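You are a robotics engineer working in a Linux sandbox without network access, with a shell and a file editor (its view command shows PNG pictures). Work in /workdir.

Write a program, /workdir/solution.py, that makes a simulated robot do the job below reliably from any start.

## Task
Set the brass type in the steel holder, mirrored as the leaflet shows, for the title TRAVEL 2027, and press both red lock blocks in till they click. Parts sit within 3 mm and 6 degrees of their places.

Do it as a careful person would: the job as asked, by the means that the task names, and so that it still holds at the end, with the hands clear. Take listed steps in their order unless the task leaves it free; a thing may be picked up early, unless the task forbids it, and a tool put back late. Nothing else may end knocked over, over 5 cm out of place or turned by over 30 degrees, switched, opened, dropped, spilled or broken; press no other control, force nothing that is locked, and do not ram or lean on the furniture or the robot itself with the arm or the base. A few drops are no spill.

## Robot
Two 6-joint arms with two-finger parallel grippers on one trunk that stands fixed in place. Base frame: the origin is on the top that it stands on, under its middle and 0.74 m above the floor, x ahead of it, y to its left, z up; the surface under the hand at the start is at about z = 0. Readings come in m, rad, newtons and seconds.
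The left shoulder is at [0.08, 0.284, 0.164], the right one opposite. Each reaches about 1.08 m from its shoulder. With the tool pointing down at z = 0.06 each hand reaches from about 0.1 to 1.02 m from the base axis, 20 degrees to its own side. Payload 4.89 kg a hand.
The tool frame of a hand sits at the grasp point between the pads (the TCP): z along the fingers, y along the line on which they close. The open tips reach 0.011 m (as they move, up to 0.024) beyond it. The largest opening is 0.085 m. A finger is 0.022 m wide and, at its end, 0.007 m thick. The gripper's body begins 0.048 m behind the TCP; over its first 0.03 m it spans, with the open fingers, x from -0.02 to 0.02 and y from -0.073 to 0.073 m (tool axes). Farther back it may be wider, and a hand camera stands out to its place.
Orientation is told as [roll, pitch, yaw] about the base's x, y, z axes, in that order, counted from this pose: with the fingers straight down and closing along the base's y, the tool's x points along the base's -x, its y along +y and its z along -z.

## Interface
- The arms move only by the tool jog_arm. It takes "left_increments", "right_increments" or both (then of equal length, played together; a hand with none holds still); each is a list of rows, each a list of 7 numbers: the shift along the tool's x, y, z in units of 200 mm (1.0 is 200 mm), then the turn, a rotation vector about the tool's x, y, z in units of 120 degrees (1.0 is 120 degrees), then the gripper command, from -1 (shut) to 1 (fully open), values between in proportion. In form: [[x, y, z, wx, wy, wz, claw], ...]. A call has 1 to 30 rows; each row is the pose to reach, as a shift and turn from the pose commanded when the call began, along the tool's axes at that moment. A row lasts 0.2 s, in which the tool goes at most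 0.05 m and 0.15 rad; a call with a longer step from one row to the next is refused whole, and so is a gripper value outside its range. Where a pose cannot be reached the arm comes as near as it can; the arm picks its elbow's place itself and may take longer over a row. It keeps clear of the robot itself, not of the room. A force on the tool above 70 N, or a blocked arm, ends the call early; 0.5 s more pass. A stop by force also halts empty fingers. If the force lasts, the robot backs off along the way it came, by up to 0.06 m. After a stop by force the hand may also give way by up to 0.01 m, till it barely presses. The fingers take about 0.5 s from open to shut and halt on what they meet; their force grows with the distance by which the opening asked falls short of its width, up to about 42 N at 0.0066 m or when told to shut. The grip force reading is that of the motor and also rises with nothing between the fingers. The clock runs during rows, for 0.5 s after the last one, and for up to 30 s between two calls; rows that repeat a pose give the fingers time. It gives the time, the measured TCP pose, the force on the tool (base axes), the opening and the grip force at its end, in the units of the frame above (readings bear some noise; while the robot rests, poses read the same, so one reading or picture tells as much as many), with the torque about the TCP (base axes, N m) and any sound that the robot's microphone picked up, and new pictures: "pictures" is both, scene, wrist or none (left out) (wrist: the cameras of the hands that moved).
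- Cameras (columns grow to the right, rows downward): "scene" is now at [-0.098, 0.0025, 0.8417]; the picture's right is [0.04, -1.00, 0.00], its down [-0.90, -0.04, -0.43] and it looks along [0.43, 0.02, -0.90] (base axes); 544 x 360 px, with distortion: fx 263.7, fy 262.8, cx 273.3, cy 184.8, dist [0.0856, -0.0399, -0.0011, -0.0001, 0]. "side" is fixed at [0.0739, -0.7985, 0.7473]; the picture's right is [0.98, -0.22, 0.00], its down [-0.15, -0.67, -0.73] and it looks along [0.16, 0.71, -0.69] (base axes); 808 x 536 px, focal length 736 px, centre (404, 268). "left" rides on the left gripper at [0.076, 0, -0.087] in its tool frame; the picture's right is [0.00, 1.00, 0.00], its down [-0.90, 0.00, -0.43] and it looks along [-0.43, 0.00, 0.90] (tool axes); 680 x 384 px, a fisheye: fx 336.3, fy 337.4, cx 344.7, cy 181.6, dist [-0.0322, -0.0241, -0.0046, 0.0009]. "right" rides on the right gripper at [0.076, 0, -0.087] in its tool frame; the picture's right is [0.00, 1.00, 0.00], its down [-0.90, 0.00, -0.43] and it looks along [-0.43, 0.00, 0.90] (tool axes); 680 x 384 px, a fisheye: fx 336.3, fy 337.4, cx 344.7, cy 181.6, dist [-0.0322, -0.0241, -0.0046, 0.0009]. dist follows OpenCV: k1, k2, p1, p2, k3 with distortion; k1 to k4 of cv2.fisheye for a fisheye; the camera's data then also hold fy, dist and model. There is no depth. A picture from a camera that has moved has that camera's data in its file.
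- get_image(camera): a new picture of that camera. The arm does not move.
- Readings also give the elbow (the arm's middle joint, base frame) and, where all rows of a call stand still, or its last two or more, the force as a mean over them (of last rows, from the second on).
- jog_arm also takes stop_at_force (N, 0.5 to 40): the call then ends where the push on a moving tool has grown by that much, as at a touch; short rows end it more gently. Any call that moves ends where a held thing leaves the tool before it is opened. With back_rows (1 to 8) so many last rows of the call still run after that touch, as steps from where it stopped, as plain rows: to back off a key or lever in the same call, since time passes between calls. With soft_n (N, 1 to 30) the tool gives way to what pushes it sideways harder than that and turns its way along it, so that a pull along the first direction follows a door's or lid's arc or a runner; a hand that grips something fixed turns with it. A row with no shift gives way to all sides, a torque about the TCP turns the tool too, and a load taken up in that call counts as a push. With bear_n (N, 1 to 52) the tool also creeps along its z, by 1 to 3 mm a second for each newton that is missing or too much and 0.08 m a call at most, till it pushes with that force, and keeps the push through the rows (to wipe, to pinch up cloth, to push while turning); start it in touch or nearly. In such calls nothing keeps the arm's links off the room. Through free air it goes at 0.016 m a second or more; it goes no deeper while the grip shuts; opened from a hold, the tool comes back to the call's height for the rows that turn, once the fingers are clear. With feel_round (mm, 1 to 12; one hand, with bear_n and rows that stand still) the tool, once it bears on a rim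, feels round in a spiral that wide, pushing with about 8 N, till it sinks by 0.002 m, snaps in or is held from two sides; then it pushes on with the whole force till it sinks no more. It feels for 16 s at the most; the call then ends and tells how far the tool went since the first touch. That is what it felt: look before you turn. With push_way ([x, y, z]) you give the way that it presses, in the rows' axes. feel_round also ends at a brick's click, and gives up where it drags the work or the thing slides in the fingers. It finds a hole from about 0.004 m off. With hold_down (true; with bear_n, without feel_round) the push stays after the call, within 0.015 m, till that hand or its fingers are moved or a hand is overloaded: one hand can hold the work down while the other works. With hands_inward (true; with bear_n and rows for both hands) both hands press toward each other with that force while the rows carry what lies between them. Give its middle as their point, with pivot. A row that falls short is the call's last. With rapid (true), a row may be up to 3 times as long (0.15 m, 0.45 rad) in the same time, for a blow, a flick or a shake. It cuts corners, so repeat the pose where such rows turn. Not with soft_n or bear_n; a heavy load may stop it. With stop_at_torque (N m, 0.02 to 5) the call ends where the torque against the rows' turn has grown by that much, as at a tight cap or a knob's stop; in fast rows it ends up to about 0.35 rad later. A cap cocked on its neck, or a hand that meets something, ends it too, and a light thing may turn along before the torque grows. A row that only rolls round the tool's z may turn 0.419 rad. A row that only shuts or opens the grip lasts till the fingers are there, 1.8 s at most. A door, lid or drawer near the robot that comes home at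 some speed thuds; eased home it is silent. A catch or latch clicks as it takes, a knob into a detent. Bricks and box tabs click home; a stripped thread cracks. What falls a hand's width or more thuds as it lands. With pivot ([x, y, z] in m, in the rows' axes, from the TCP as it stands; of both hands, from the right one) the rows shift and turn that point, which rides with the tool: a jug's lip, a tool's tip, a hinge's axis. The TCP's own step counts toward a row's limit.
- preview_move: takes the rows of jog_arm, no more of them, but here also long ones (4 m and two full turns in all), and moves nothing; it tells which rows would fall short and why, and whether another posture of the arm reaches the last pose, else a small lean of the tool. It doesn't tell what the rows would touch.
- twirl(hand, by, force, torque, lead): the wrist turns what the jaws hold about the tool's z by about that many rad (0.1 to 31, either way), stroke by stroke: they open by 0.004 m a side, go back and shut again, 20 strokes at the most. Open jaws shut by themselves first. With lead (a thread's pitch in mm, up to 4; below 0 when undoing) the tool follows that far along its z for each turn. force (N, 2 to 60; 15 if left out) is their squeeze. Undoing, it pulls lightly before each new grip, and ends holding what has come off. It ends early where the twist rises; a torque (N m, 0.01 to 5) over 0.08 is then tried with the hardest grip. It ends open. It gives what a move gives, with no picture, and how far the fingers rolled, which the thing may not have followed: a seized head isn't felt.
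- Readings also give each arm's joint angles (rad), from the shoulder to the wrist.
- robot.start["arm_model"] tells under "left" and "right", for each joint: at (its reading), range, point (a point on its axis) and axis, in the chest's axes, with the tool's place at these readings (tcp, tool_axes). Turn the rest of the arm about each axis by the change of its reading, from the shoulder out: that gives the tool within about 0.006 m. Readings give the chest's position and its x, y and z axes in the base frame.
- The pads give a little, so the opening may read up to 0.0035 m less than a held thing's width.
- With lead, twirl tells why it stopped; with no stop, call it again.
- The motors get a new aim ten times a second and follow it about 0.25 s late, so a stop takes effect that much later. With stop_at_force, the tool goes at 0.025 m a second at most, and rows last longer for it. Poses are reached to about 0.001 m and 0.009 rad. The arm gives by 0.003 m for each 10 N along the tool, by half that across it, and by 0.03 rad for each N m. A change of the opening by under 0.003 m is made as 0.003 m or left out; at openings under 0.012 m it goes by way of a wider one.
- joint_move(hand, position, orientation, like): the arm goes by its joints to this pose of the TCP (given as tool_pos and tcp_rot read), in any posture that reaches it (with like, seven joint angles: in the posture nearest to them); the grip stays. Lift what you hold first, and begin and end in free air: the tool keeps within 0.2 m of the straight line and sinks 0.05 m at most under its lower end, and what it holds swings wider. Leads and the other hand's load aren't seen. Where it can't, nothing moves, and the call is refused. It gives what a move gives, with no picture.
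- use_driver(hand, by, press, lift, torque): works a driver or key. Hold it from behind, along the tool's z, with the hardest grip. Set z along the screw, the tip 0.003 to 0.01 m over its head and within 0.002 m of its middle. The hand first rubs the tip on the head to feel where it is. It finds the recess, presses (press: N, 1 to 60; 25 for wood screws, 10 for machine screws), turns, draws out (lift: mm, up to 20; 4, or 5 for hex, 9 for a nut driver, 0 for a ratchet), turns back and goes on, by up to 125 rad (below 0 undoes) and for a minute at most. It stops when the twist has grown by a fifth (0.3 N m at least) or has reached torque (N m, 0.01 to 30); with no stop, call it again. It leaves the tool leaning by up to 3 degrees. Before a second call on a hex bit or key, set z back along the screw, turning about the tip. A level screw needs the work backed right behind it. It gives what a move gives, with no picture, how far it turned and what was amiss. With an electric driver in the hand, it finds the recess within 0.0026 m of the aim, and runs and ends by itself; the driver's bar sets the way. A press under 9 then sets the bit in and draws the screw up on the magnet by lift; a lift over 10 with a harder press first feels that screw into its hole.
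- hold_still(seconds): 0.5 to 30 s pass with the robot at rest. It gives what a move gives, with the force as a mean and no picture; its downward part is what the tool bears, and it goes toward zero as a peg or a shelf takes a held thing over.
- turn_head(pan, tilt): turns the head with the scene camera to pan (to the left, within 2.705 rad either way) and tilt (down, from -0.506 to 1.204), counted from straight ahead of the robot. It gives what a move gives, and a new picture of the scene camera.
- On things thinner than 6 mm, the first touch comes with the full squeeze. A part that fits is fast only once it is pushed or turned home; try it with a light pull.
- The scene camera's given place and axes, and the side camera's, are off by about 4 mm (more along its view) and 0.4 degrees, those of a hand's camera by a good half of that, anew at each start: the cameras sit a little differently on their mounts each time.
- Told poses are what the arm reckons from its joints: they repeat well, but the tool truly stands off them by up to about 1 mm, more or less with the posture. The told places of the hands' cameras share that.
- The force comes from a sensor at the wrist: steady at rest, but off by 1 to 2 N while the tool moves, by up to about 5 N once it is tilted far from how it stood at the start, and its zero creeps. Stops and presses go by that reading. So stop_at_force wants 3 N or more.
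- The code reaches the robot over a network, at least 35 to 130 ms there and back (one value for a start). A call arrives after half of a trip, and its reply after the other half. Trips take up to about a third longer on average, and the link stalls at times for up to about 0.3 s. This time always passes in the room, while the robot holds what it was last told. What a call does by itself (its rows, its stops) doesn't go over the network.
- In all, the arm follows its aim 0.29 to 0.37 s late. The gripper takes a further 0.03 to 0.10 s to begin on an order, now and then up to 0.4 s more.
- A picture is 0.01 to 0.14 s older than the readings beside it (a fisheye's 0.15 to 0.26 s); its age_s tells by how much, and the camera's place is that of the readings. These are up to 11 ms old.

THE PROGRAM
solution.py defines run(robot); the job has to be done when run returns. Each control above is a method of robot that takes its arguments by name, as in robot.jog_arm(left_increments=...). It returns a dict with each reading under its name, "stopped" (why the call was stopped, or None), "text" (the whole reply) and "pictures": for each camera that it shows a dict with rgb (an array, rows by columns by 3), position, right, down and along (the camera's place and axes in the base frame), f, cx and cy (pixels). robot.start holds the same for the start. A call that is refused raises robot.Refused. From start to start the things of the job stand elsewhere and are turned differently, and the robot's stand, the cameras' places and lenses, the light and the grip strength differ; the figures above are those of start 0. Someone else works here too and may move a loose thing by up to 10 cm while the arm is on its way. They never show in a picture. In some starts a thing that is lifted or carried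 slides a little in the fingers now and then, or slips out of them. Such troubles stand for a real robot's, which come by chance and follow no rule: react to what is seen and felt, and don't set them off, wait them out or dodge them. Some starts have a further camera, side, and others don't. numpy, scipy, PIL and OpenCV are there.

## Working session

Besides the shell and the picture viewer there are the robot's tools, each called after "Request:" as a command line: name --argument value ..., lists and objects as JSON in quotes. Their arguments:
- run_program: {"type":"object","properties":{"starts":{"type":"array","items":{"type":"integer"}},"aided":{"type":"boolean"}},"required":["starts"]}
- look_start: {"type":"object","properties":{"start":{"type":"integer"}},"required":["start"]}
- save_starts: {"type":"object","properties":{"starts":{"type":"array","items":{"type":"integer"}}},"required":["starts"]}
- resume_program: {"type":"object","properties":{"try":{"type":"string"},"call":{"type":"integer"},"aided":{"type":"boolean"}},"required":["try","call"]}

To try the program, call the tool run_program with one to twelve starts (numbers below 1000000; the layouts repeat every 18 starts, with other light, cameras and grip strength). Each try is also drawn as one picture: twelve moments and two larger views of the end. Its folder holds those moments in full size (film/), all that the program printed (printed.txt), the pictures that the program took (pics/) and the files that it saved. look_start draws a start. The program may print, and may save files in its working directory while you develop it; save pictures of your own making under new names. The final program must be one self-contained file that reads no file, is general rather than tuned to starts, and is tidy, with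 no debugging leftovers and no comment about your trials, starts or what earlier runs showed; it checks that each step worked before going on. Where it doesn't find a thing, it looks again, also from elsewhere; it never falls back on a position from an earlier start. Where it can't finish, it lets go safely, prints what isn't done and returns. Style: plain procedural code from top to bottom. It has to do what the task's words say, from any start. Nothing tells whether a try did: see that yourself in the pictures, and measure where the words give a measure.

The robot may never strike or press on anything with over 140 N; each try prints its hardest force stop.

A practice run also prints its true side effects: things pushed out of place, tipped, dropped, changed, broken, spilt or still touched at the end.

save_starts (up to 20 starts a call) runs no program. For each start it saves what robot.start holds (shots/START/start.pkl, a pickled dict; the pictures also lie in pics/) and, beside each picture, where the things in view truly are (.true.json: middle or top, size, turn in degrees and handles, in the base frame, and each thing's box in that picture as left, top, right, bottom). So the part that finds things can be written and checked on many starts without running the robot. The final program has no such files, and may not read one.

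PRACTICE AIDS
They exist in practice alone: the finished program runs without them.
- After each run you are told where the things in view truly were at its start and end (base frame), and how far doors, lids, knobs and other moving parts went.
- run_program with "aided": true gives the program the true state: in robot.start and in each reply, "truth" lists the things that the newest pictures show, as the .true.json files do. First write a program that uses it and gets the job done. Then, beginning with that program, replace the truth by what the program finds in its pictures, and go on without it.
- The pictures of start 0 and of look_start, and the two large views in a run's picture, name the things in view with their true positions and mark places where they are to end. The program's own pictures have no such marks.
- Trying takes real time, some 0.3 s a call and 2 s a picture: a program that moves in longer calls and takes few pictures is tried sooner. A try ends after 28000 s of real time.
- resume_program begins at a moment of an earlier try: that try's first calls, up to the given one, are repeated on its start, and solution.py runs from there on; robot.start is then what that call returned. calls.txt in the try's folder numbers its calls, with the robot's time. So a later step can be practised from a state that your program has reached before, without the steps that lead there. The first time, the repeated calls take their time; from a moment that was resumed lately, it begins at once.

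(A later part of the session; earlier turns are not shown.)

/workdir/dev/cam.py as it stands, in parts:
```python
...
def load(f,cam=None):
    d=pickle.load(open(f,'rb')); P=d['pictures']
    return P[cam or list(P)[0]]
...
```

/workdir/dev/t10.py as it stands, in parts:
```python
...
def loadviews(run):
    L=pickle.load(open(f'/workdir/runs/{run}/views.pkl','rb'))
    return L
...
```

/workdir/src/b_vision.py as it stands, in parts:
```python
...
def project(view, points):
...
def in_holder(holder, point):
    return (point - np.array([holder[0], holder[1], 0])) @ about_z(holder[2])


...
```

```bash
cd /workdir && cat src/c_motion.py src/d_task.py
```

```text
# ---------------------------------------------------------------- moving the working arm
# Only one arm works at a time; the other waits behind the robot. A pose is the TCP's x, y, z,
# the tool's yaw (counted on past a full turn, as the wrist must turn) and its lean as a level
# rotation vector. At yaw 0 the camera is on the side toward -x.

FINGERS_DOWN = np.diag([-1.0, 1.0, -1.0])
CAMERA_IN_TOOL = np.array([75.7, 0, -87]) * MM
FINGER_TIP = 24 * MM
FULLY_OPEN = 85 * MM
LANE_X, CARRY_Z = 0.22, 0.097


def begin(robot):
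    vars(state).update(robot=robot, readings=dict(robot.start), hand="left", held=None, sounds=[],
                       aim={}, opening={}, mount={}, holder={}, loose=[], placed=[], clicks=0,
                       surveys=0, surveyed=None, spots=list(SET_DOWN_SPOTS))
    for hand in SIDE:
        state.hand = hand
        joints = reading("joint angles")
        state.aim[hand] = measured_pose(SIDE[hand] * (joints[6] - joints[0]))
        state.opening[hand] = FULLY_OPEN
        state.mount[hand] = np.zeros(6)


def reading(name):
    return np.array(state.readings[f"{state.hand}_{name}"])


def aim():
    return state.aim[state.hand].copy()


def other_hand():
    return "left" if state.hand == "right" else "right"


def arm_base(hand):
    return np.array([0.06, 0.42 * SIDE[hand], 0])


def tool_pose(position, yaw, lean=0.0):
    """A pose that leans about the fingers' closing line; above 0 the camera comes on top."""
    return np.r_[position, yaw, lean * about_z(yaw)[:2, 1]]


def shifted(pose, shift):
    return pose + np.r_[shift, 0, 0, 0]


def attitude(pose):
    return about([pose[4], pose[5], 0]) @ about_z(pose[3]) @ FINGERS_DOWN


def measured_pose(near_yaw=None):
    near_yaw = aim()[3] if near_yaw is None else near_yaw
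    turn = Rotation.from_euler("xyz", reading("tcp_rot")).as_matrix()
    lean = np.cross(UP, turn[:, 2])
    lean /= np.sinc(np.arccos(min(turn[2, 2], 1)) / np.pi)
    yaw = near_yaw + wrap(heading((about(-lean) @ turn)[:, 0]) - near_yaw)
    return np.r_[reading("tool_pos"), yaw, lean[:2]]


def middle_yaw(pose):
    """The yaw at which the wrist stands in the middle of its range near this pose."""
    reach = pose[:3] - 0.242 * attitude(pose)[:, 2] - arm_base(state.hand)
    return heading(reach) + SIDE[state.hand] * np.arcsin(min(1, 0.134 / np.hypot(*reach[:2])))


def route(goal, start=None):
    """Stops on the way to a goal. Long moves and turns are made in the free lane over the trays."""
    start = aim() if start is None else start
    goal = goal.copy()
    goal[3] = middle_yaw(goal) + wrap(goal[3] - middle_yaw(goal))
    if np.linalg.norm(goal[3:] - start[3:]) < 0.3 and apart(start, goal) < 0.1:
        return [goal]
    side, stops = SIDE[state.hand], []
    for end in (start, goal):
        above = np.r_[end[:2], max(end[2], CARRY_Z), end[3:]]
        lane = tool_pose([LANE_X, side * np.clip(side * end[1], -0.27, 0.16), above[2]], 0)
        lane[3] = np.clip(end[3], middle_yaw(lane) - 2.9, middle_yaw(lane) + 2.9)
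        stops += [lane, above, goal] if stops else [above, lane]
    return stops


def path_through(stops, step, turn=0.14):
    path = [aim()]
    for stop in stops:
        change = stop - path[-1]
        count = max(np.linalg.norm(change[:3]) / step, np.linalg.norm(change[3:]) / turn)
        path += list(np.linspace(path[-1], stop, int(np.ceil(count - 1e-6)) + 1)[1:])
    return path[1:] or [aim()]


def increments(path):
    """The path as rows for jog_arm, with turns counted on past half a turn."""
    start, axes = aim(), attitude(aim())
    rows, last = [], np.array([0, 0, 0, 1.0])
    for pose in path:
        quaternion = Rotation.from_matrix(axes.T @ attitude(pose)).as_quat()
        last = quaternion if quaternion @ last >= 0 else -quaternion
        sine = np.linalg.norm(last[:3]) + 1e-12
        turn = last[:3] / sine * 2 * np.arctan2(sine, last[3])
        rows.append(np.r_[(pose - start)[:3] @ axes / 0.2, turn / (120 * DEG),
                          2 * state.opening[state.hand] / FULLY_OPEN - 1].tolist())
    return {state.hand + "_increments": rows}


def can_reach(goal, *further):
    """Whether the arm can take the route to the goal and go on straight through further shifts."""
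    stops = route(goal)
    stops += [shifted(stops[-1], shift) for shift in further]
    path = path_through(stops, 0.15, 0.45)[-30:]
    try:
        return "every row is in reach" in state.robot.preview_move(**increments(path))["text"]
    except state.robot.Refused:
        return False


def jog(path, **options):
    """Play up to 20 poses, keep the readings and notice a part that has left the fingers."""
    start = aim()
    try:
        reply = state.robot.jog_arm(**increments(path), **options)
    except state.robot.Refused as refusal:
        raise Hitch(f"a move was refused ({refusal})")
    state.readings.update(reply)
    state.sounds += [line for line in reply["text"].splitlines() if line.startswith("heard:")]
    state.aim[state.hand] = path[-1]
    if "bear_n" in options:
        state.aim[state.hand] = measured_pose()
    elif reply["stopped"]:
        way = np.concatenate([np.linspace(a, b, 100) for a, b in zip([start] + path, path)])
        joints = reading("joint angles")
        now = measured_pose(SIDE[state.hand] * (joints[6] - joints[0]))
        misses = np.linalg.norm((way - now) * [1, 1, 1, 0.05, 0.05, 0.05], axis=1)
        state.aim[state.hand] = way[misses.argmin()] if misses.min() < 1.5 * MM else now
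    if state.held and reading("width") < state.held.width - 4 * MM:
        state.held = None
        raise Hitch("a part slipped out of the fingers")
    if reply["stopped"] and not {"stop_at_force", "bear_n"} & set(options):
        raise Hitch(f"the arm was stopped ({reply['stopped']})")


def move(stops, picture=False):
    """Go through free air and come to rest; if asked, give the hand camera's view from there."""
    goal = stops[-1]
    for way in (stops, [goal]):
        path = path_through(way, 0.04) + [goal] * 2
        while len(path) > 20:
            jog(path[:18])
            path = path[18:]
        jog(path, **({"pictures": "wrist"} if picture else {}))
        state.aim[state.hand] = measured_pose()
        if np.linalg.norm((aim() - goal)[:3]) < 2.5 * MM:
            return hand_view() if picture else None
    raise Hitch("a pose was out of reach")


def hand_view():
    """The newest picture, placed by the tool's pose so that what is seen and reached agree."""
    place = aim()[:3] + attitude(aim()) @ CAMERA_IN_TOOL
    picture = dict(state.readings["pictures"][state.hand], position=place)
    return make_view(picture, state.hand, reading("width"))


def look_from(pose):
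    return move(route(pose), picture=True)


def touch(goal, force=4, step=4 * MM):
    """Go straight toward a pose until something is met; give the way that was left."""
    jog(path_through([goal], max(step, np.linalg.norm((goal - aim())[:3]) / 19)), stop_at_force=force)
    return np.linalg.norm((goal - aim())[:3])


def rise_to(z):
    if aim()[2] < z - 2 * MM:
        move([shifted(aim(), UP * (z - aim()[2]))])


def set_fingers(opening):
    state.opening[state.hand] = opening
    jog([aim()])


def on_arc(pan):
    """The pose high above the table that the arm has when its first joint points this way."""
    return tool_pose(arm_base(state.hand) + about_z(pan) @ [0.35, -SIDE[state.hand] * 0.134, 0.5], pan)


def lane_entry():
    side = SIDE[state.hand]
    return tool_pose([LANE_X, side * 0.08, 0.16], -side * 0.7)


def swing(pan):
    """Stops that raise the arm and swing it, high above everything, to this turn of its first joint."""
    stops = route(lane_entry()) if aim()[2] < 0.2 else [shifted(aim(), UP * max(0, 0.4 - aim()[2]))]
    start = middle_yaw(stops[-1])
    return stops + [on_arc(turn) for turn in np.linspace(start, pan, int(abs(pan - start) / 0.105) + 2)]


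def park():
    move(swing(SIDE[state.hand] * 2.88))


def unpark():
    move(swing(lane_entry()[3]) + [lane_entry()])


def change_hands():
    park()
    state.hand = other_hand()
    unpark()


def within_reach(hand, point):
    return 0.25 < apart(point, arm_base(hand)) < 0.91


def needs_other_hand(point):
    return not within_reach(state.hand, point) and within_reach(other_hand(), point)


# ---------------------------------------------------------------- looking for things

def slots():
    """Kind and centre, in the holder's frame, of each place in the order of the leaflet."""
    return [SimpleNamespace(kind=kind, centre=np.array(
                [-CHANNEL_END + 12 * MM, y, FLOOR_Z + LOCK_SIZE[2] / 2] if kind == "lock" else
                [CHANNEL_END - (i + 0.5) * TYPE_SIZE[0], y, FLOOR_Z + TYPE_SIZE[2] / 2]))
            for y, kinds in ROWS for i, kind in enumerate(kinds)]


def holder_now():
    """The holder as the working hand measured it; the arms differ by a millimetre or so."""
    return state.holder.get(state.hand, state.holder.get(other_hand()))


def part_in(slot, holder):
    return new_part(slot.kind, on_holder(holder, slot.centre), about_z(holder[2]))


def placed_parts():
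    return [part_in(slot, holder_now()) for slot in state.placed]


def lane_views(variant):
    """Views along the lane, from the holder out over the far tray; variants look from elsewhere."""
    way = -SIDE[state.hand]
    x, z, yaw = [(LANE_X, 0.135, 90), (0.25, 0.17, -40), (0.23, 0.17, 170)][variant % 3]
    poses = [tool_pose([x, way * y, z], way * yaw * DEG) for y in np.arange(-0.14, 0.43, 0.08)]
    return [look_from(pose) for pose in poses if can_reach(pose)]


def holder_views(holder):
    """Views of the holder from four sides."""
    middle = middle_yaw(tool_pose([holder[0], holder[1], 0.1], 0))
    poses = [tool_pose(about_z(middle + turn) @ [ahead, 0, z] + [holder[0], holder[1], 0], middle + turn)
             for turn, ahead, z in [(2.3, 0.033, CARRY_Z), (0.8, 0.017, 0.15),
                                    (-0.8, 0.033, CARRY_Z), (-2.3, 0.017, 0.15)]]
    return [look_from(pose) for pose in poses if can_reach(pose)]


def locate_holder(views):
    """Find the holder and measure it; a hand's first measurement also calibrates its camera."""
    for variant in range(4):
        holder = find_holder(views)
        views = [] if holder is None else holder_views(holder)
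        for start in (holder, find_holder(views)) if views else ():
            if start is None:
                continue
            mount = state.mount[state.hand]
            covers = [part_in(slot, start) for slot in state.placed]
            fit = fit_holder(views, start, [6, 4, 3, 2, 1.2, 1], covers, len(views) > 2 and not mount.any())
            if fit.share > 0.55:
                other = state.holder.get(other_hand(), fit.holder)
                if apart(other, fit.holder) > 3 * MM or abs(wrap(other[2] - fit.holder[2])) > 1.5 * DEG:
                    del state.holder[other_hand()]
                state.holder[state.hand] = fit.holder
                return
            state.mount[state.hand] = mount
        if find_holder(views) is None:
            views = lane_views(variant)
    raise Hitch("the holder was not found")


def on_its_support(part):
    """The part at the height of the surface it stands on; not sure, if that is none of the known ones."""
    foot = part.centre[2] - half_height(part)
    nearest = min(RESTING_HEIGHTS, key=lambda z: abs(z - foot))
    part.sure = abs(nearest - foot) < 3 * MM
    return nudged(part, [0, 0, nearest - foot, 0]) if part.sure else part


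def new_sightings(views, middle=None):
    """The loose parts in these views, or those around the middle given."""
    placed = placed_parts()
    types = read_types(views) if middle is None else read_types(views[:4], middle, 0.08)
    seen = types + find_blocks(views, types + placed + state.loose * (middle is not None), middle)
    return [on_its_support(part) for part in seen if all(apart(part.centre, p.centre) > 9 * MM for p in placed)]


def survey():
    """Look over the working hand's part of the table and note anew what lies there."""
    state.opening[state.hand] = FULLY_OPEN
    views = lane_views(state.surveys // 2)
    state.surveys += 1
    holder = find_holder(views)
    if state.hand not in state.holder or holder is not None and apart(holder, holder_now()) > 5 * MM:
        locate_holder(views)
    parts = [part for part in state.loose if len(views_of(views, part.centre, 38 * DEG)) < 2]
    for part in new_sightings(views):
        part.sure &= len(views_of(views, part.centre, 43 * DEG)) > 1
        earlier = [other for other in parts if apart(other.centre, part.centre) < 14 * MM]
        if part.sure or not earlier:
            parts = [other for other in parts if apart(other.centre, part.centre) >= 14 * MM] + [part]
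    state.loose, state.surveyed = parts, state.hand


def examine(part):
    """Look at a part from all sides that can be reached; give it as it is then seen."""
    state.opening[state.hand] = 0.06
    way = -SIDE[state.hand]
    level = part.axes[:, abs(part.axes[2]).argmin()]
    yaws = sorted(heading(level) + np.arange(4) * 90 * DEG, key=lambda yaw: wrap(yaw - middle_yaw(aim())))
    poses = [tool_pose(part.centre + about_z(yaw) @ [-0.01, 0, 0.066], yaw) for yaw in yaws]
    near_x = np.clip(part.centre[0], 0.225 if abs(part.centre[1]) > 0.25 else 0.15, 0.23)
    poses = [tool_pose([x, part.centre[1] + way * 0.03, 0.105], way * 90 * DEG)
             for x in (near_x, near_x + 0.05)] + poses
    views = views_of([look_from(pose) for pose in poses if leaflet_room(pose) > 0 and can_reach(pose)], part.centre)
    forget(part)
    seen = best_of(state.loose + new_sightings(views, part.centre + UP * half_height(part)))
    found = min(seen, key=lambda other: apart(other.centre, part.centre), default=None)
    if found is None or apart(found.centre, part.centre) > 25 * MM:
        raise Hitch(f"the {part.kind} is not where it was seen")
    forget(found)
    if found.kind not in GLYPHS:
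        found = on_its_support(fit_resting(views, found.kind, found.centre)[0])
    found.sure = True
    state.loose.append(found)
    return found


def forget(part):
    state.loose = [other for other in state.loose if other is not part]


def refit(view, part):
    """The part as one close view shows it at its known height, or None if it is not there."""
    if part.kind in GLYPHS:
        starts = [nudged(part, np.r_[shift, 0]) for shift in grid(7.5 * MM, 7.5 * MM, 2.5 * MM).reshape(-1, 3)]
        differs = glyph_comparison(view, part)
        fit = fit_glyph([view], min(starts, key=lambda start: np.sum(differs(start) ** 2)), 3000)
        return fit if fit.score > 0.75 else None
    fit = fit_outline([view], part, (6, 3, 1.5), 500)
    return fit if fit.score > 0.4 else None


def shows_in_place(view, part):
    """Whether the view shows this type's glyph, or this lock's knob, just where it should be."""
    if part.kind == "lock":
        knob = part.centre + UP * LOCK_SIZE[2] / 2 + grid(8 * MM, 8 * MM, 2 * MM)
        return (sample(view, "red", project(view, knob)) > 1.05).mean() > 0.9
    seen = refit(view, part)
    return (seen is not None and apart(seen.centre, part.centre) < 2.5 * MM
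            and abs(heading((seen.axes @ part.axes.T)[:, 0])) < 5 * DEG)


# ---------------------------------------------------------------- taking and putting down

HOVER = 50 * MM
PAD_SHIFT = 3 * MM
KNOB_RISE = 11 * MM
SET_DOWN_SPOTS = [np.array([x, side * y, 0]) for y in (0.145, 0.19, 0.12) for x in (0.07, 0.04) for side in (1, -1)]


def leaflet_room(pose):
    """How far the hand and its camera stay from the nearest place that the leaflet can have."""
    corners = pose[:3] + np.array([[0.1, 0, -0.087], [0, 0.05, -0.03], [0, -0.05, -0.03]]) @ attitude(pose).T
    return min(0.31 + 0.5 * z - x + max(0, abs(y) - 0.33) for x, y, z in corners)


def grasp_pose(part, yaw, lean=0.0, shift=0.0):
    """The pose whose finger tips reach to the middle of a type, or of an upright lock's base."""
    height = -6.5 * MM if part.kind == "lock" and is_upright(part) else 1.5 * MM
    pose = tool_pose(part.centre + UP * height - part.axes[:, 0] * shift, yaw, lean)
    return shifted(pose, -FINGER_TIP * attitude(pose)[:, 2])


def width_across(part, yaw):
    return abs(about_z(yaw)[:, 1] @ part.axes) @ size_of(part)


def crowding(part, yaw):
    """How many points of the open fingers would come down on other parts."""
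    finger = grid(24 * MM, 8 * MM, 2 * MM).reshape(-1, 3) + [0, width_across(part, yaw) / 2 + 7.5 * MM, 0]
    points = part.centre + np.vstack([finger, -finger]) @ about_z(yaw).T
    others = [other for other in state.loose + placed_parts() if apart(other.centre, part.centre) > 9 * MM]
    return sum((abs((points - other.centre) * [1, 1, 0] @ other.axes) < size_of(other) / 2).all(1).sum()
               for other in others)


def can_take(pose):
    return can_reach(shifted(pose, UP * HOVER), -UP * (HOVER + 2 * MM))


def carried(pose):
    """The held part as it is with the tool at this pose."""
    part, axes = state.held.part, attitude(pose)
    return new_part(part.kind, pose[:3] + axes @ part.centre, axes @ part.axes)


def shut_on(part, least, most):
    set_fingers(0)
    if not least - 2 * MM < reading("width") < most + 2 * MM:
        raise Hitch(f"the fingers did not close on the {part.kind} as they should")


def pick(part, yaw, lean=0.0, shift=0.0, by_knob=False):
    """Look at the part once more from just above, take it and lift it.

    A lock to be held by its round knob is first squared up by a grip on its base."""
    width = width_across(part, yaw)
    least, most = (TYPE_SIZE[0], TYPE_SIZE[1]) if part.kind == "brass" else (width, width)
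    state.opening[state.hand] = width + (7 * MM if part.kind in GLYPHS else 10 * MM)
    seen = refit(look_from(shifted(grasp_pose(part, yaw, lean, shift), UP * HOVER)), part)
    forget(part)
    if seen is None:
        raise Hitch(f"the {part.kind} is not where it was seen")
    yaw = aim()[3] + wrap(yaw - aim()[3]) + heading((seen.axes @ part.axes.T)[:, 0])
    grasp = grasp_pose(seen, yaw, lean, shift)
    move([shifted(grasp, UP * 22 * MM)])
    if touch(grasp, step=5 * MM) > 3.5 * MM:
        raise Hitch(f"the fingers met something beside the {part.kind}")
    shut_on(part, least, most)
    if by_knob:
        set_fingers(width + 5 * MM)
        move([shifted(grasp, UP * KNOB_RISE)])
        shut_on(part, KNOB_WIDTH, KNOB_WIDTH)
    pose = measured_pose()
    centre = (seen.centre - pose[:3]) @ attitude(pose) * [1, 0, 1]
    state.held = SimpleNamespace(width=reading("width"),
                                 part=new_part(part.kind, centre, attitude(grasp).T @ seen.axes))
    rise_to(max(CARRY_Z, aim()[2] + 30 * MM))


def let_go(room=7 * MM):
    width, state.held = reading("width"), None
    set_fingers(min(width + room, FULLY_OPEN))


def free_spots():
    """Places behind the trays with nothing near, those on the hand's side of the table first."""
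    def is_free(spot):
        x, y, _ = in_holder(holder_now(), spot)
        return (not (abs(x) < 0.115 and -0.085 < y < 0.13)
                and all(apart(spot, part.centre) > 55 * MM for part in state.loose))
    return sorted(filter(is_free, state.spots), key=lambda spot: spot[1] * aim()[1] < 0)


def set_down(yaws, lean):
    """Put the held part on a free spot, with the tool at the first of the yaws that it can reach."""
    for spot, yaw in [(spot, yaw) for spot in free_spots() for yaw in yaws]:
        pose = tool_pose([0, 0, 0], yaw, lean)
        pose = shifted(pose, spot + UP * half_height(carried(pose)) - carried(pose).centre)
        if can_take(pose):
            stops = route(shifted(pose, UP * HOVER))
            move(stops + [shifted(stops[-1], -UP * (HOVER - 32 * MM))])
            if touch(shifted(stops[-1], -UP * (HOVER + 6 * MM))) > 17 * MM:
                state.spots = [other for other in state.spots if apart(other, spot) > 40 * MM]
                raise Hitch("the spot to put a part down is taken")
            part = carried(measured_pose())
            let_go(12 * MM)
            top = abs(part.axes[2]).argmax()
            part.axes = about(np.cross(part.axes[:, top], UP) * np.sign(part.axes[2, top])) @ part.axes
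            part.centre[2] = half_height(part)
            state.loose.append(part)
            return rise_to(CARRY_Z)
    raise Hitch("no free spot to put a part down is in reach")


def is_set_down(part):
    return any(apart(part.centre, spot) < 15 * MM for spot in SET_DOWN_SPOTS)


def open_directions():
    """Directions in which the hand has room to lean at the set-down spots, the best first."""
    return SIDE[state.hand] * np.array([25, 5, 45, -20]) * DEG


def move_aside(part):
    """Take a part by whichever faces can be reached and put it where there is room all round."""
    level = part.axes[:, abs(part.axes[2]).argmin()]
    yaws = heading(level) + np.arange(4) * 90 * DEG
    grasps = sorted([(yaw, lean * DEG) for lean in (0, 12, -12, 24, -24, 36) for yaw in yaws],
                    key=lambda grasp: crowding(part, grasp[0]) + abs(grasp[1]) * 10
                    - min(0, leaflet_room(grasp_pose(part, *grasp))) * 1000)
    for yaw, lean in grasps:
        if can_take(grasp_pose(part, yaw, lean)):
            pick(part, yaw, lean)
            front = part.axes[:, 2] if abs(part.axes[2, 2]) < 0.5 else part.axes[:, 0]
            turns = [direction + half for half in (0, np.pi) for direction in open_directions()]
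            return set_down([yaw + turn - heading(front) for turn in turns], lean)
    forget(part)
    raise Hitch(f"the {part.kind} cannot be reached")


def turn_up(part):
    """Bring a lying or unread part one step nearer to standing face up."""
    part = examine(part)
    if is_upright(part) and part.kind != "brass":
        return
    if is_set_down(part) and not is_upright(part):
        front = part.axes[:, 2] if part.axes[2, 2] > -0.5 else part.axes[:, 0]
        for yaw in heading(front) + np.array([0, np.pi][:1 + (part.axes[2, 2] < -0.5)]):
            if np.cos(yaw - open_directions()[0]) > 0.6 and can_take(grasp_pose(part, yaw, 50 * DEG)):
                pick(part, yaw, 50 * DEG)
                return set_down(open_directions() + np.pi, -30 * DEG)
    move_aside(part)


# ---------------------------------------------------------------- setting the holder

DROP_GAP = 4 * MM


def pose_for(slot, holder, back=0.0):
    """The tool pose that puts the held part into the slot, or that far short of it."""
    held = carried(tool_pose([0, 0, 0], 0))
    pose = tool_pose([0, 0, 0], holder[2] - heading(held.axes[:, 0]))
    return shifted(pose, on_holder(holder, slot.centre - [back, 0, 0]) - carried(pose).centre)


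def take_for(part, slot):
    """Pick the part up so that it can go straight into the slot; False if there is no such way."""
    ways = [(part, 0), (part, np.pi)]
    if part.kind in SAME_BOTH_WAYS:
        turned = nudged(part, [0, 0, 0, np.pi])
        ways += [(turned, 0), (turned, np.pi)]
    plans = []
    for way, half in ways:
        yaw = heading(way.axes[:, 0]) + half
        take = grasp_pose(way, yaw, 0, PAD_SHIFT)
        put = grasp_pose(part_in(slot, holder_now()), holder_now()[2] + half, 0, PAD_SHIFT + DROP_GAP)
        room = min(leaflet_room(take), leaflet_room(put), 0.04)
        twist = max(abs(wrap(pose[3] - middle_yaw(pose))) for pose in (take, put))
        if crowding(way, yaw) < 3 and twist < 2.97:
            plans.append((twist - 100 * room, way, yaw, take, put))
    for _, way, yaw, take, put in sorted(plans, key=lambda plan: plan[0]):
        if can_take(take) and can_take(put):
            part.axes = way.axes
            pick(part, yaw, 0, PAD_SHIFT, by_knob=part.kind == "lock")
            return True
    return False


def look_at_slot(slot, gap):
    """Hold the part over its slot, check its seat in the fingers and measure the holder."""
    for _ in range(2):
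        above = pose_for(slot, holder_now(), gap)
        above[2] = CARRY_Z
        view = look_from(above)
        held = carried(aim())
        if not shows_in_place(view, held):
            raise Hitch(f"the {slot.kind} has shifted in the fingers")
        fit = fit_holder([view], holder_now(), [3, 2, 1.2], placed_parts() + [held])
        if fit.share > 0.4:
            return fit.holder
        locate_holder([view])
    raise Hitch("the holder is not where it was measured")


def insert(slot):
    """Lower the held part into its channel and slide it up to its neighbour."""
    gap = 0 if slot.kind == "lock" else DROP_GAP
    holder = look_at_slot(slot, gap)
    seat = pose_for(slot, holder, gap)
    seat[3] = aim()[3] + wrap(seat[3] - aim()[3])
    move([shifted(seat, UP * 27 * MM)])
    state.sounds.clear()
    touch(shifted(seat, -UP * 1.5 * MM), step=5 * MM)
    for _ in range(2):
        if reading("tool_pos")[2] > seat[2] + 5 * MM:
            jog([aim()], bear_n=8, feel_round=3)
    if reading("tool_pos")[2] > seat[2] + 5 * MM:
        raise Hitch(f"the {slot.kind} did not go into the channel")
    if gap:
        along = about_z(holder[2])[:, 0]
        jog([shifted(aim(), UP * 0.8 * MM)])
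        for force in (4, 9):
            left = (seat - aim())[:3] @ along + gap
            if left > 0.8 * MM:
                touch(shifted(aim(), along * (left + 2 * MM)), force, 1.5 * MM)
    let_go()
    view = move([np.r_[aim()[:2], CARRY_Z - 10 * MM, aim()[3:]]], picture=True)
    part = part_in(slot, holder)
    if not shows_in_place(view, part):
        part.sure = False
        state.loose.append(part)
        raise Hitch(f"the {slot.kind} does not sit in its place")
    state.placed.append(slot)


def clicked():
    return any("snap" in sound or "click" in sound for sound in state.sounds)


def press_lock(slot):
    """Press the lock's knob with the shut fingers, harder and harder until it clicks."""
    knob = part_in(slot, holder_now()).centre + UP * (LOCK_SIZE[2] / 2 + FINGER_TIP)
    pose = tool_pose(knob - about_z(holder_now()[2])[:, 0] * 2 * MM, aim()[3])
    set_fingers(0)
    move([shifted(pose, UP * 10 * MM)])
    touch(shifted(pose, -UP * 4 * MM), step=2 * MM)
    for force in (15, 30, 42, 52):
        if not clicked():
            jog([aim()] * 6, bear_n=force)
    rise_to(CARRY_Z + 10 * MM)
    if not clicked():
        raise Hitch("it did not click")
    state.clicks += 1


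def recover():
    """After a hitch, get clear of everything, with an empty hand."""
    if aim()[2] > 0.25:
        unpark()
    if not state.held and state.opening[state.hand] == 0:
        let_go(10 * MM)
    rise_to(CARRY_Z - 10 * MM)
    if state.held:
        lean = aim()[4:] @ about_z(aim()[3])[:2, 1]
        set_down([direction + half for half in (0, np.pi) for direction in open_directions()], lean)


def next_step(slot):
    """Do the next thing that brings a part into this slot."""
    def effort(part):
        return (apart(part.centre, holder_now()) > 0.09, not is_set_down(part),
                not within_reach(state.hand, part.centre), not part.sure, -part.score)
    ready = [part for part in state.loose if part.kind == slot.kind and is_upright(part)]
    lying = [part for part in state.loose if part.kind == ("lock" if slot.kind == "lock" else "brass")]
    part = min(ready or lying, key=effort, default=None)
    if state.hand not in state.holder or part is None and state.surveyed != state.hand:
        survey()
    elif part is None or needs_other_hand(part.centre):
        change_hands()
    elif not ready:
        turn_up(part)
    elif not part.sure:
        examine(part)
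    elif take_for(part, slot):
        insert(slot)
    elif is_set_down(part):
        change_hands()
    else:
        move_aside(part)


def persist(step, slot, is_done):
    """Repeat a step until its work is done, recovering from each hitch; False if it never is."""
    hitches = 0
    for _ in range(30):
        if is_done() or hitches > 7:
            break
        try:
            recover()
            step(slot)
        except Hitch as hitch:
            print(f"Hitch with the {slot.kind}: {hitch}.")
            hitches += 1
            state.surveyed = None
    return is_done()


def set_title():
    """Fill the slots in the leaflet's order, pressing each lock home once it is in."""
    for count, slot in enumerate(slots()):
        if not persist(next_step, slot, lambda: len(state.placed) > count):
            return
        locks = sum(other.kind == "lock" for other in state.placed)
        if not persist(press_lock, slot, lambda: state.clicks == locks):
            return


def run(robot):
    begin(robot)
    state.hand = "left"
    change_hands()
    set_title()
    recover()
    park()
    for slot in slots()[len(state.placed):]:
        print(f"Not done: the {slot.kind} is not set.")
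    if state.clicks < len(ROWS):
        print(f"Not done: {len(ROWS) - state.clicks} of the lock blocks did not click.")
```

```bash
cd /workdir && cat dev/build.sh dev/tail.py dev/load.py dev/t10.py dev/t11.py dev/t15.py dev/drops.py; ls dev runs
```

```text
#!/bin/bash
cd /workdir; cat src/[a-z]_*.py > solution.py
[ "$1" = dev ] && cat dev/tail.py >> solution.py
python3 -c "import solution"; rm -rf __pycache__; wc -l solution.py


# ================= development only =================
import pickle as _pk, time as _tm
_log=[]
np.set_printoptions(suppress=True)
def _f(x):
    if isinstance(x,SimpleNamespace):
        if hasattr(x,'axes'): return '%s%s y%.1f up%s s%.2f'%(x.kind,(x.centre*1000).round(1),np.degrees(heading(x.axes[:,0] if abs(x.axes[2,2])>.5 else x.axes[:,2])),x.axes[2].round(1),x.score)+('' if x.sure else '?')
        if hasattr(x,'share'): return 'H%s %.2f n%d sh%.2f'%((x.holder[:2]*1000).round(1),np.degrees(x.holder[2]),x.count,x.share)
        if hasattr(x,'kind'): return 'slot:'+x.kind
        return 'view'
    if isinstance(x,np.ndarray): return str((x[:3]*1000).round(1))
    if isinstance(x,(list,tuple)): return '['+', '.join(_f(i) for i in x)+']' if x and not hasattr(x[0],'picture') else '%d views'%len(x)
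    if isinstance(x,float): return '%.4f'%x
    return str(x)[:80]
def _wrap(name,before=True,after=False):
    fn=globals()[name]
    def w(*a,**k):
        if before: print('%6.1f %s %s(%s)'%(state.readings['clock'],state.hand[0],name,', '.join(_f(x) for x in a)),flush=True)
        r=fn(*a,**k)
        if after: print('%6.1f %s   %s(%s) -> %s'%(state.readings['clock'],state.hand[0],name,'' if before else ', '.join(_f(x) for x in a),_f(r)),flush=True)
        return r
    globals()[name]=w
for n in ['survey','locate_holder','pick','set_down','move_aside','turn_up','insert','change_hands','press_lock']: _wrap(n)
for n in ['refit','touch','examine','new_sightings']: _wrap(n,False,True)
_fh=fit_holder
def fit_holder(v,h,r,*a,**k):
    o=_fh(v,h,r,*a,**k)
    if r[0]!=4: print('         fit_holder',len(v),_f(o),'d',((o.holder-h)*1000).round(1),(state.mount[state.hand]*1000).round(1) if len(v)>1 else '')
    return o
_mv=make_view
def make_view(p,h,o):
    _log.append(dict(pic={**p,'rgb':cv2.imencode('.png',p['rgb'])[1]},hand=h,opening=o,clock=state.readings['clock'],mount=state.mount[h],truth=state.readings.get('truth'),pose=aim(),held=state.held))
    return _mv(p,h,o)
_calls=[]
_jog=jog
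def jog(path,**o):
    try: r=_jog(path,**o)
    finally:
        R=state.readings
        _calls.append((R['clock'],state.hand,path[-1],reading('tool_pos'),reading('tcp_rot'),reading('width'),reading('wrist_force'),o,R['stopped'],R['text'][-600:] if R['stopped'] else '',R.get('truth') if 'pictures' in o else None))
        if 'bear_n' in o or 'heard' in R['text'] or (R['stopped'] and 'changed by as much' not in R['stopped']):
            print('%6.1f     jog'%R['clock'],o,(reading('tool_pos')*1000).round(1),'w',reading('width'),str(R['stopped'])[:150],[l for l in R['text'].splitlines() if l.startswith('heard')])
    return r
_run=run
def run(robot):
    t0=_tm.time()
    try: _run(robot)
    finally:
        print('real',_tm.time()-t0); _pk.dump(_log,open('views.pkl','wb')); _pk.dump(_calls,open('jogs.pkl','wb'))
import pickle,time,sys,glob,os
exec(''.join(open(f).read() for f in sorted(glob.glob('/workdir/src/[a-z]_*.py'))))
from sheet import sheet
state.mount={h:np.zeros(6) for h in SIDE}
NAMES={'letter t type':'T','letter r type':'R','letter a type':'A','letter v type':'V','letter e type':'E','letter l type':'L','diamond type':'diamond','figure two type':'2','figure nought type':'0','figure seven type':'7','red lock block':'lock'}
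def compare(parts,T,verbose=False):
    out=[]
    for p in parts:
        t=min([t for t in T if t['name'] in NAMES],key=lambda t:apart(t['centre'],p.centre))
        d=(p.centre-t['centre'])*1000; k=NAMES[t['name']]
        e=np.degrees(wrap(heading(p.axes[:,0] if is_upright(p) else p.axes[:,2])-np.radians(t['yaw'])))
        if k in SAME_BOTH_WAYS and not t['tilt']: e=(e+90)%180-90
        bad=np.linalg.norm(d)>3 or abs(e)>2.5 or (k!=p.kind and not t['tilt']) or (t['tilt']==0)!=is_upright(p) or p.score<(0.88 if p.kind in GLYPHS else 0.6)
        if bad or verbose: print('    ','BAD' if bad else '   ',p.kind,k,t['tilt'],p.centre.round(3),'err',d.round(1),round(e,1),'up',p.axes[2].round(1),'score',round(p.score,2))
        out.append(id(t))
    return out
from load import *
import sys
def loadviews(run):
    L=pickle.load(open(f'/workdir/runs/{run}/views.pkl','rb'))
    return L
def mk(e):
    p=dict(e['pic']); p['rgb']=cv2.imdecode(p['rgb'],1)
    state.mount[e['hand']]=e['mount']
    return make_view(p,e['hand'],e['opening'])
if __name__=='__main__':
  for run in sys.argv[1:]:
    L=loadviews(run); n=0
    for i,e in enumerate(L):
        if e['held'] is not None and e['truth']:
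            state.held=e['held']; c=carried(e['pose'])
            T=e['truth']; T=T['things'] if isinstance(T,dict) else T
            ts=[t for t in T if t['name'] in NAMES]
            if not ts: continue
            t=min(ts,key=lambda t:np.linalg.norm(t['centre']-c.centre))
            v=mk(e); s=refit(v,c)
            A=attitude(e['pose'])
            print(run,i,e['hand'][0],round(e['clock'],1),c.kind,'truth-exp(tool)',((t['centre']-c.centre)@A*1000).round(1),'seen-exp(tool)',None if s is None else ((s.centre-c.centre)@A*1000).round(1),t['tilt'],'held',(e['held'].part.centre*1000).round(1), 'mount',(e['mount']*1000).round(1))
            n+=1
            if n>12: break
from t10 import *
def overlay(v,parts,cols=((0,255,0),(255,0,255),(0,255,255)),c=None,half=70,S=4):
    img=cv2.resize(v.picture['rgb'],None,fx=S,fy=S,interpolation=cv2.INTER_CUBIC)
    for p,col in zip(parts,cols):
        if p is None: continue
        if p.kind in GLYPHS:
            for line in GLYPHS[p.kind]:
                q=np.c_[np.reshape(line,(-1,2))*1e-4,np.full(len(line)//2,.0115)]
                cv2.polylines(img,[np.int32((project(v,p.centre+q@p.axes.T)+.5)*S)],True,col,1)
        else:
            for ch,sm in SHAPES['lock' if p.kind=='lock' else 'brass']:
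                for q in project(v,p.centre+sm[:,0]@p.axes.T): cv2.circle(img,tuple(int(x) for x in (q+.5)*S),2,col,-1)
    c=project(v,parts[0].centre) if c is None else c
    x,y=int(c[0]),int(c[1]); x=np.clip(x,half,680-half); y=np.clip(y,half,384-half)
    return img[(y-half)*S:(y+half)*S,(x-half)*S:(x+half)*S]
if __name__=='__main__':
    ims=[]
    for run,i in [('012_start5',27),('012_start5',29),('012_start0',25)]:
        e=loadviews(run)[i]; state.held=e['held']; c=carried(e['pose']); v=mk(e); s=refit(v,c)
        ims.append(overlay(v,[c,s])); print(e['pic'].keys(),e['pic'].get('age_s'))
    cv2.imwrite('/tmp/a.png',np.hstack(ims)[...,::-1])
from t11 import *
def truth_of(e):
    T=e['truth']; T=T['things'] if isinstance(T,dict) else T
    return T or []
if __name__=='__main__':
    ims=[]
    for run in ['013_start0','013_start5','013_start6']:
        n=0
        for i,e in enumerate(loadviews(run)):
            if e['held'] is not None and e['held'].part.kind=='lock' and n<3:
                state.held=e['held']; c=carried(e['pose']); v=mk(e); n+=1
                knob=c.centre+UP*LOCK_SIZE[2]/2+grid(8*MM,8*MM,2*MM)
                red=sample(v,'red',project(v,knob)); print(run,i,red.round(2).ravel(), v.picture['rgb'][tuple(np.int32(project(v,knob[1,1]))[::-1])])
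                ims.append(overlay(v,[c],half=60,S=4))
    while len(ims)%3: ims.append(ims[0]*0)
    cv2.imwrite('/tmp/a.png',np.vstack([np.hstack(ims[k:k+3]) for k in range(0,len(ims),3)])[...,::-1])

# ============ dataset of dropped parts ============
import random
def _things():
    T=state.readings.get('truth') or []
    return T['things'] if isinstance(T,dict) else T
def run(robot):
    begin(robot); random.seed(int(abs(robot.start['left_tool_pos'][0])*1e4)); marks=[]
    try:
        state.hand='left'
        for rnd in range(2):
            change_hands(); survey()
            mine=[p for p in state.loose if p.sure and is_upright(p) and p.kind!='brass' and within_reach(state.hand,p.centre) and p.centre[1]*SIDE[state.hand]<-0.05]
            random.shuffle(mine); mine=[p for p in mine if p.kind=='lock']+[p for p in mine if p.kind!='lock']
            n=0; before=[p.centre for p in state.loose]
            for p in mine:
                if n>=4: break
                slot=random.choice([s for s in slots() if s.kind==p.kind])
                try:
                    if not take_for(p,slot): continue
                    above=pose_for(slot,holder_now()); above[2]=CARRY_Z
                    path=path_through(route(above),0.04)
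                    moving=[i for i in range(1,len(path)) if apart(path[i],path[i-1])>0.01] or [0]
                    k=random.choice(moving) if random.random()<.75 else random.randrange(len(path))
                    state.held=None
                    while k>14: jog(path[:12]); path=path[12:]; k-=12
                    path=path[:k+3]; rows=increments(path)
                    for r in rows[state.hand+'_increments'][max(0,k-1):]: r[6]=-0.1
                    state.readings.update(robot.jog_arm(**rows)); state.opening[state.hand]=.038
                    j=reading('joint angles'); state.aim[state.hand]=measured_pose(SIDE[state.hand]*(j[6]-j[0])); n+=1
                    move([aim()])
                except Hitch as h:
                    print('hitch',h); recover()
            state.opening[state.hand]=FULLY_OPEN; way=-SIDE[state.hand]; things={}
            for x in (0.22,0.13):
                a=len(_log)
                for y in np.arange(-0.14,0.43,0.08):
                    pose=tool_pose([x,way*y,.135],way*90*DEG)
                    if can_reach(pose):
                        look_from(pose)
                        for t in _things(): things[tuple(t['centre'])]=t
                marks.append(('lane',x,a,len(_log),list(things.values())))
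            for t in things.values():
                if ('type' in t['name'] and 'holder' not in t['name'] and 'leaflet' not in t['name'] or 'lock' in t['name']) and t['centre'][1]*way>-0.2 and all(apart(t['centre'],b)>.004 for b in before) and not any(m[0]=='near' and m[1]['centre']==t['centre'] for m in marks):
                    print('dropped',t)
                    if t['tilt']==0 and t['foot_top_z'][0]<0.001: continue
                    c=np.array(t['centre']); a=len(_log); state.opening[state.hand]=0.06
                    m=middle_yaw(tool_pose(c+UP*.07,0)); turns=[-2.3,-0.8,0.8,2.3]
                    if aim()[3]>m: turns=turns[::-1]
                    for turn in turns:
                        pose=tool_pose(np.r_[c[:2],0]+about_z(m+turn)@[-0.01,0,max(c[2]+.07,.09)],m+turn)
                        if leaflet_room(pose)>0 and can_reach(pose): look_from(pose)
                    marks.append(('near',t,a,len(_log)))
    finally:
        _pk.dump(_log,open('views.pkl','wb')); _pk.dump((marks,state.holder),open('marks.pkl','wb'))
dev:
base0.py
base1.py
base2.py
build.sh
cam.py
crops.pkl
drops.py
load.py
mech1.py
mounts.pkl
q0.npy
reach1.py
sheet.py
show.py
src_v1
t1.py
t10.py
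t11.py
t12.py
t13.py
t14.py
t15.py
t16.py
t2.py
t3.py
t4.py
t5.py
t6.py
t7.py
t8.py
t9.py
tail.py
vis1.py

runs:
002_start0
003_start0
004_start0
005_start0
006_start3
007_start3
008_start3
009_start1
009_start11
009_start12
009_start13
009_start6
009_start9
010_start0
011_start1
012_start0
012_start1
012_start5
013_start0
013_start1
013_start5
013_start6
014_start20
014_start21
014_start22
014_start25
014_start26
014_start28
014_start32
014_start33
014_start34
014_start35
```

```bash
cd /workdir/dev && cat > t20.py <<'E'
from t15 import *
for s in [20,21,22,25,26,28,32,33,34,35]:
    marks,H=pickle.load(open(f'../runs/014_start{s}/marks.pkl','rb'))
    h=list(H.values())[0]
    print('start',s,'holder',(h[:2]*1000).round(),np.degrees(h[2]).round())
    for m in marks:
        if m[0]=='near' and m[1]['name'] in NAMES:
            t=m[1]; print('  ',NAMES[t['name']],(np.array(t['centre'])*1000).round(),'tilt',t['tilt'],'yaw',t['yaw'],'foot',t['foot_top_z'],'inH',(in_holder(h,np.array(t['centre']))*1000).round()[:2],m[2:])
print(t)
E
python3 t20.py; grep -h dropped ../runs/014_start*/printed.txt | grep -v case | wc -l
```

```text
start 20 holder [191.  23.] -79.0
   A [223. 236.  24.] tilt 0 yaw -88.0 foot [0.012, 0.035] inH [-203.   71.] (28, 32)
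   E [226. 126.  13.] tilt 90 yaw 94.0 foot [0.0, 0.025] inH [-94.  54.] (32, 36)
   diamond [175. 119.  13.] tilt 127 yaw -35.0 foot [-0.001, 0.027] inH [-97.   2.] (36, 40)
   V [221. -68.   9.] tilt 90 yaw -130.0 foot [0.0, 0.018] inH [95. 13.] (68, 72)
   L [ 218. -223.   24.] tilt 0 yaw -81.0 foot [0.012, 0.035] inH [247. -19.] (72, 76)
   7 [211.  51.  30.] tilt 0 yaw 8.0 foot [0.018, 0.041] inH [-24.  25.] (76, 80)
   lock [ 221. -191.   25.] tilt 0 yaw -83.0 foot [0.012, 0.038] inH [216. -10.] (80, 84)
start 21 holder [182. -19.] -5.0
   A [228. 185.  21.] tilt 90 yaw -48.0 foot [0.012, 0.03] inH [ 28. 208.] (28, 32)
   0 [222. -19.  40.] tilt 0 yaw -176.0 foot [0.028, 0.051] inH [40.  4.] (32, 36)
   L [ 158. -222.   21.] tilt 112 yaw -74.0 foot [0.008, 0.033] inH [  -7. -204.] (65, 69)
   diamond [ 231. -206.   24.] tilt 0 yaw -64.0 foot [0.012, 0.035] inH [  65. -182.] (69, 73)
start 22 holder [158.  18.] -83.0
   2 [249. -61.   9.] tilt 90 yaw -167.0 foot [0.0, 0.018] inH [90. 81.] (28, 32)
   diamond [220. 124.   9.] tilt 90 yaw 5.0 foot [0.0, 0.018] inH [-97.  74.] (32, 36)
   lock [230.  91.  11.] tilt 90 yaw 120.0 foot [0.0, 0.022] inH [-63.  80.] (36, 40)
   L [ 227. -154.   21.] tilt 90 yaw -107.0 foot [0.012, 0.03] inH [179.  48.] (69, 73)
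   diamond [ 220. -199.   24.] tilt 0 yaw -89.0 foot [0.012, 0.035] inH [223.  36.] (73, 77)
start 25 holder [173.  21.] -102.0
   E [252. 107.   9.] tilt 90 yaw -173.0 foot [0.0, 0.018] inH [-101.   59.] (28, 32)
   0 [218.  15.  40.] tilt 0 yaw 80.0 foot [0.028, 0.051] inH [-4. 45.] (32, 36)
   diamond [222. 160.  22.] tilt 102 yaw -180.0 foot [0.008, 0.037] inH [-146.   19.] (36, 40)
   V [ 221. -134.   24.] tilt 0 yaw -96.0 foot [0.012, 0.035] inH [142.  79.] (69, 73)
   lock [ 222. -276.   23.] tilt 16 yaw -89.0 foot [0.008, 0.039] inH [280. 110.] (73, 77)
start 26 holder [166.  25.] -185.0
   T [294.  17.   9.] tilt 90 yaw -50.0 foot [0.0, 0.018] inH [-128.   -4.] (29, 32)
   E [205. 123.   9.] tilt 90 yaw -106.0 foot [0.0, 0.018] inH [ -30. -101.] (32, 36)
   diamond [158.   3.  31.] tilt 124 yaw -97.0 foot [0.017, 0.045] inH [ 6. 22.] (36, 40)
   R [ 221. -153.   24.] tilt 0 yaw 86.0 foot [0.012, 0.035] inH [-71. 172.] (68, 72)
   7 [215.  -2.  34.] tilt 143 yaw -179.0 foot [0.017, 0.05] inH [-51.  22.] (72, 76)
start 28 holder [227. -72.] 82.0
   T [222.  80.  24.] tilt 0 yaw -46.0 foot [0.012, 0.035] inH [150.  27.] (29, 33)
   2 [227. 137.  25.] tilt 90 yaw 9.0 foot [0.012, 0.037] inH [207.  31.] (33, 37)
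   0 [208. -40.  27.] tilt 90 yaw -26.0 foot [0.018, 0.036] inH [29. 24.] (37, 41)
   diamond [164. 278.   9.] tilt 90 yaw -60.0 foot [0.0, 0.018] inH [337. 114.] (41, 45)
   diamond [ 219. -276.   21.] tilt 161 yaw -4.0 foot [0.006, 0.037] inH [-203.  -22.] (72, 76)
   7 [ 131. -176.   13.] tilt 90 yaw 98.0 foot [0.0, 0.025] inH [-117.   80.] (76, 80)
start 32 holder [204.  -5.] -190.0
   T [225.  12.  30.] tilt 0 yaw 85.0 foot [0.018, 0.041] inH [-17. -20.] (29, 33)
   2 [217.  96.  24.] tilt 0 yaw -135.0 foot [0.012, 0.035] inH [   5. -102.] (33, 37)
   0 [237. 113.  21.] tilt 85 yaw 106.0 foot [0.008, 0.033] inH [ -11. -122.] (37, 41)
   diamond [217.  36.  40.] tilt 0 yaw -180.0 foot [0.028, 0.051] inH [ -5. -43.] (41, 45)
   V [ 220. -219.   23.] tilt 159 yaw 176.0 foot [0.007, 0.038] inH [-54. 208.] (73, 77)
   7 [214. -27.  34.] tilt 38 yaw 168.0 foot [0.017, 0.051] inH [-14.  20.] (77, 81)
start 33 holder [145.  19.] 23.0
start 34 holder [187.  11.] -89.0
   T [220. 180.  24.] tilt 0 yaw -90.0 foot [0.012, 0.035] inH [-169.   35.] (28, 32)
   E [222. 199.  24.] tilt 0 yaw -90.0 foot [0.012, 0.035] inH [-188.   37.] (32, 36)
   0 [209.  -6.  31.] tilt 90 yaw -96.0 foot [0.018, 0.043] inH [17. 22.] (36, 40)
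   lock [218. 290.  25.] tilt 0 yaw -163.0 foot [0.012, 0.038] inH [-279.   34.] (40, 44)
   R [ 212. -102.   27.] tilt 63 yaw -90.0 foot [0.01, 0.045] inH [113.  24.] (72, 76)
   diamond [219. -79.   9.] tilt 90 yaw 15.0 foot [0.0, 0.018] inH [90. 31.] (76, 80)
   7 [ 221. -127.   20.] tilt 73 yaw -90.0 foot [0.008, 0.032] inH [138.  32.] (80, 84)
start 35 holder [193. -42.] -86.0
   T [219. 103.  24.] tilt 0 yaw -89.0 foot [0.012, 0.035] inH [-143.   35.] (29, 33)
   A [192. 216.  24.] tilt 0 yaw -90.0 foot [0.012, 0.035] inH [-258.   15.] (33, 37)
   E [220. 234.  24.] tilt 0 yaw -90.0 foot [0.012, 0.035] inH [-274.   45.] (37, 41)
   7 [ 177. -224.   24.] tilt 0 yaw -91.0 foot [0.012, 0.035] inH [181. -28.] (70, 74)
{'name': 'figure seven type', 'centre': [0.177, -0.224, 0.024], 'size': [0.018, 0.025, 0.023], 'yaw': -91.0, 'tilt': 0, 'foot_top_z': [0.012, 0.035]}
60
```

```bash
cd /workdir/dev && cat > t21.py <<'E'
from t15 import *
ims=[]
for s in [20,21,22,25,26,28,32,34]:
    marks,H=pickle.load(open(f'../runs/014_start{s}/marks.pkl','rb')); L=loadviews(f'014_start{s}')
    for m in marks:
        if m[0]=='near' and m[1]['name'] in NAMES and m[1]['tilt'] not in (0,90):
            row=[]
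            for i in range(m[2],m[3]):
                v=mk(L[i]); c=project(v,np.array(m[1]['centre'])); x,y=int(np.clip(c[0],60,620)),int(np.clip(c[1],60,324))
                row.append(v.picture['rgb'][y-60:y+60,x-60:x+60])
            while len(row)<4: row.append(row[0]*0)
            im=cv2.resize(np.hstack(row),None,fx=1.6,fy=1.6); cv2.putText(im,f"{s} {NAMES[m[1]['name']]} {m[1]['tilt']}",(2,14),0,.5,(255,0,0),2); ims.append(im)
if len(ims)%2: ims.append(ims[0]*0)
cv2.imwrite('/tmp/a.png',np.vstack([np.hstack(ims[k:k+2]) for k in range(0,len(ims),2)])[...,::-1])
E
python3 t21.py
```

```text
(no output)
```

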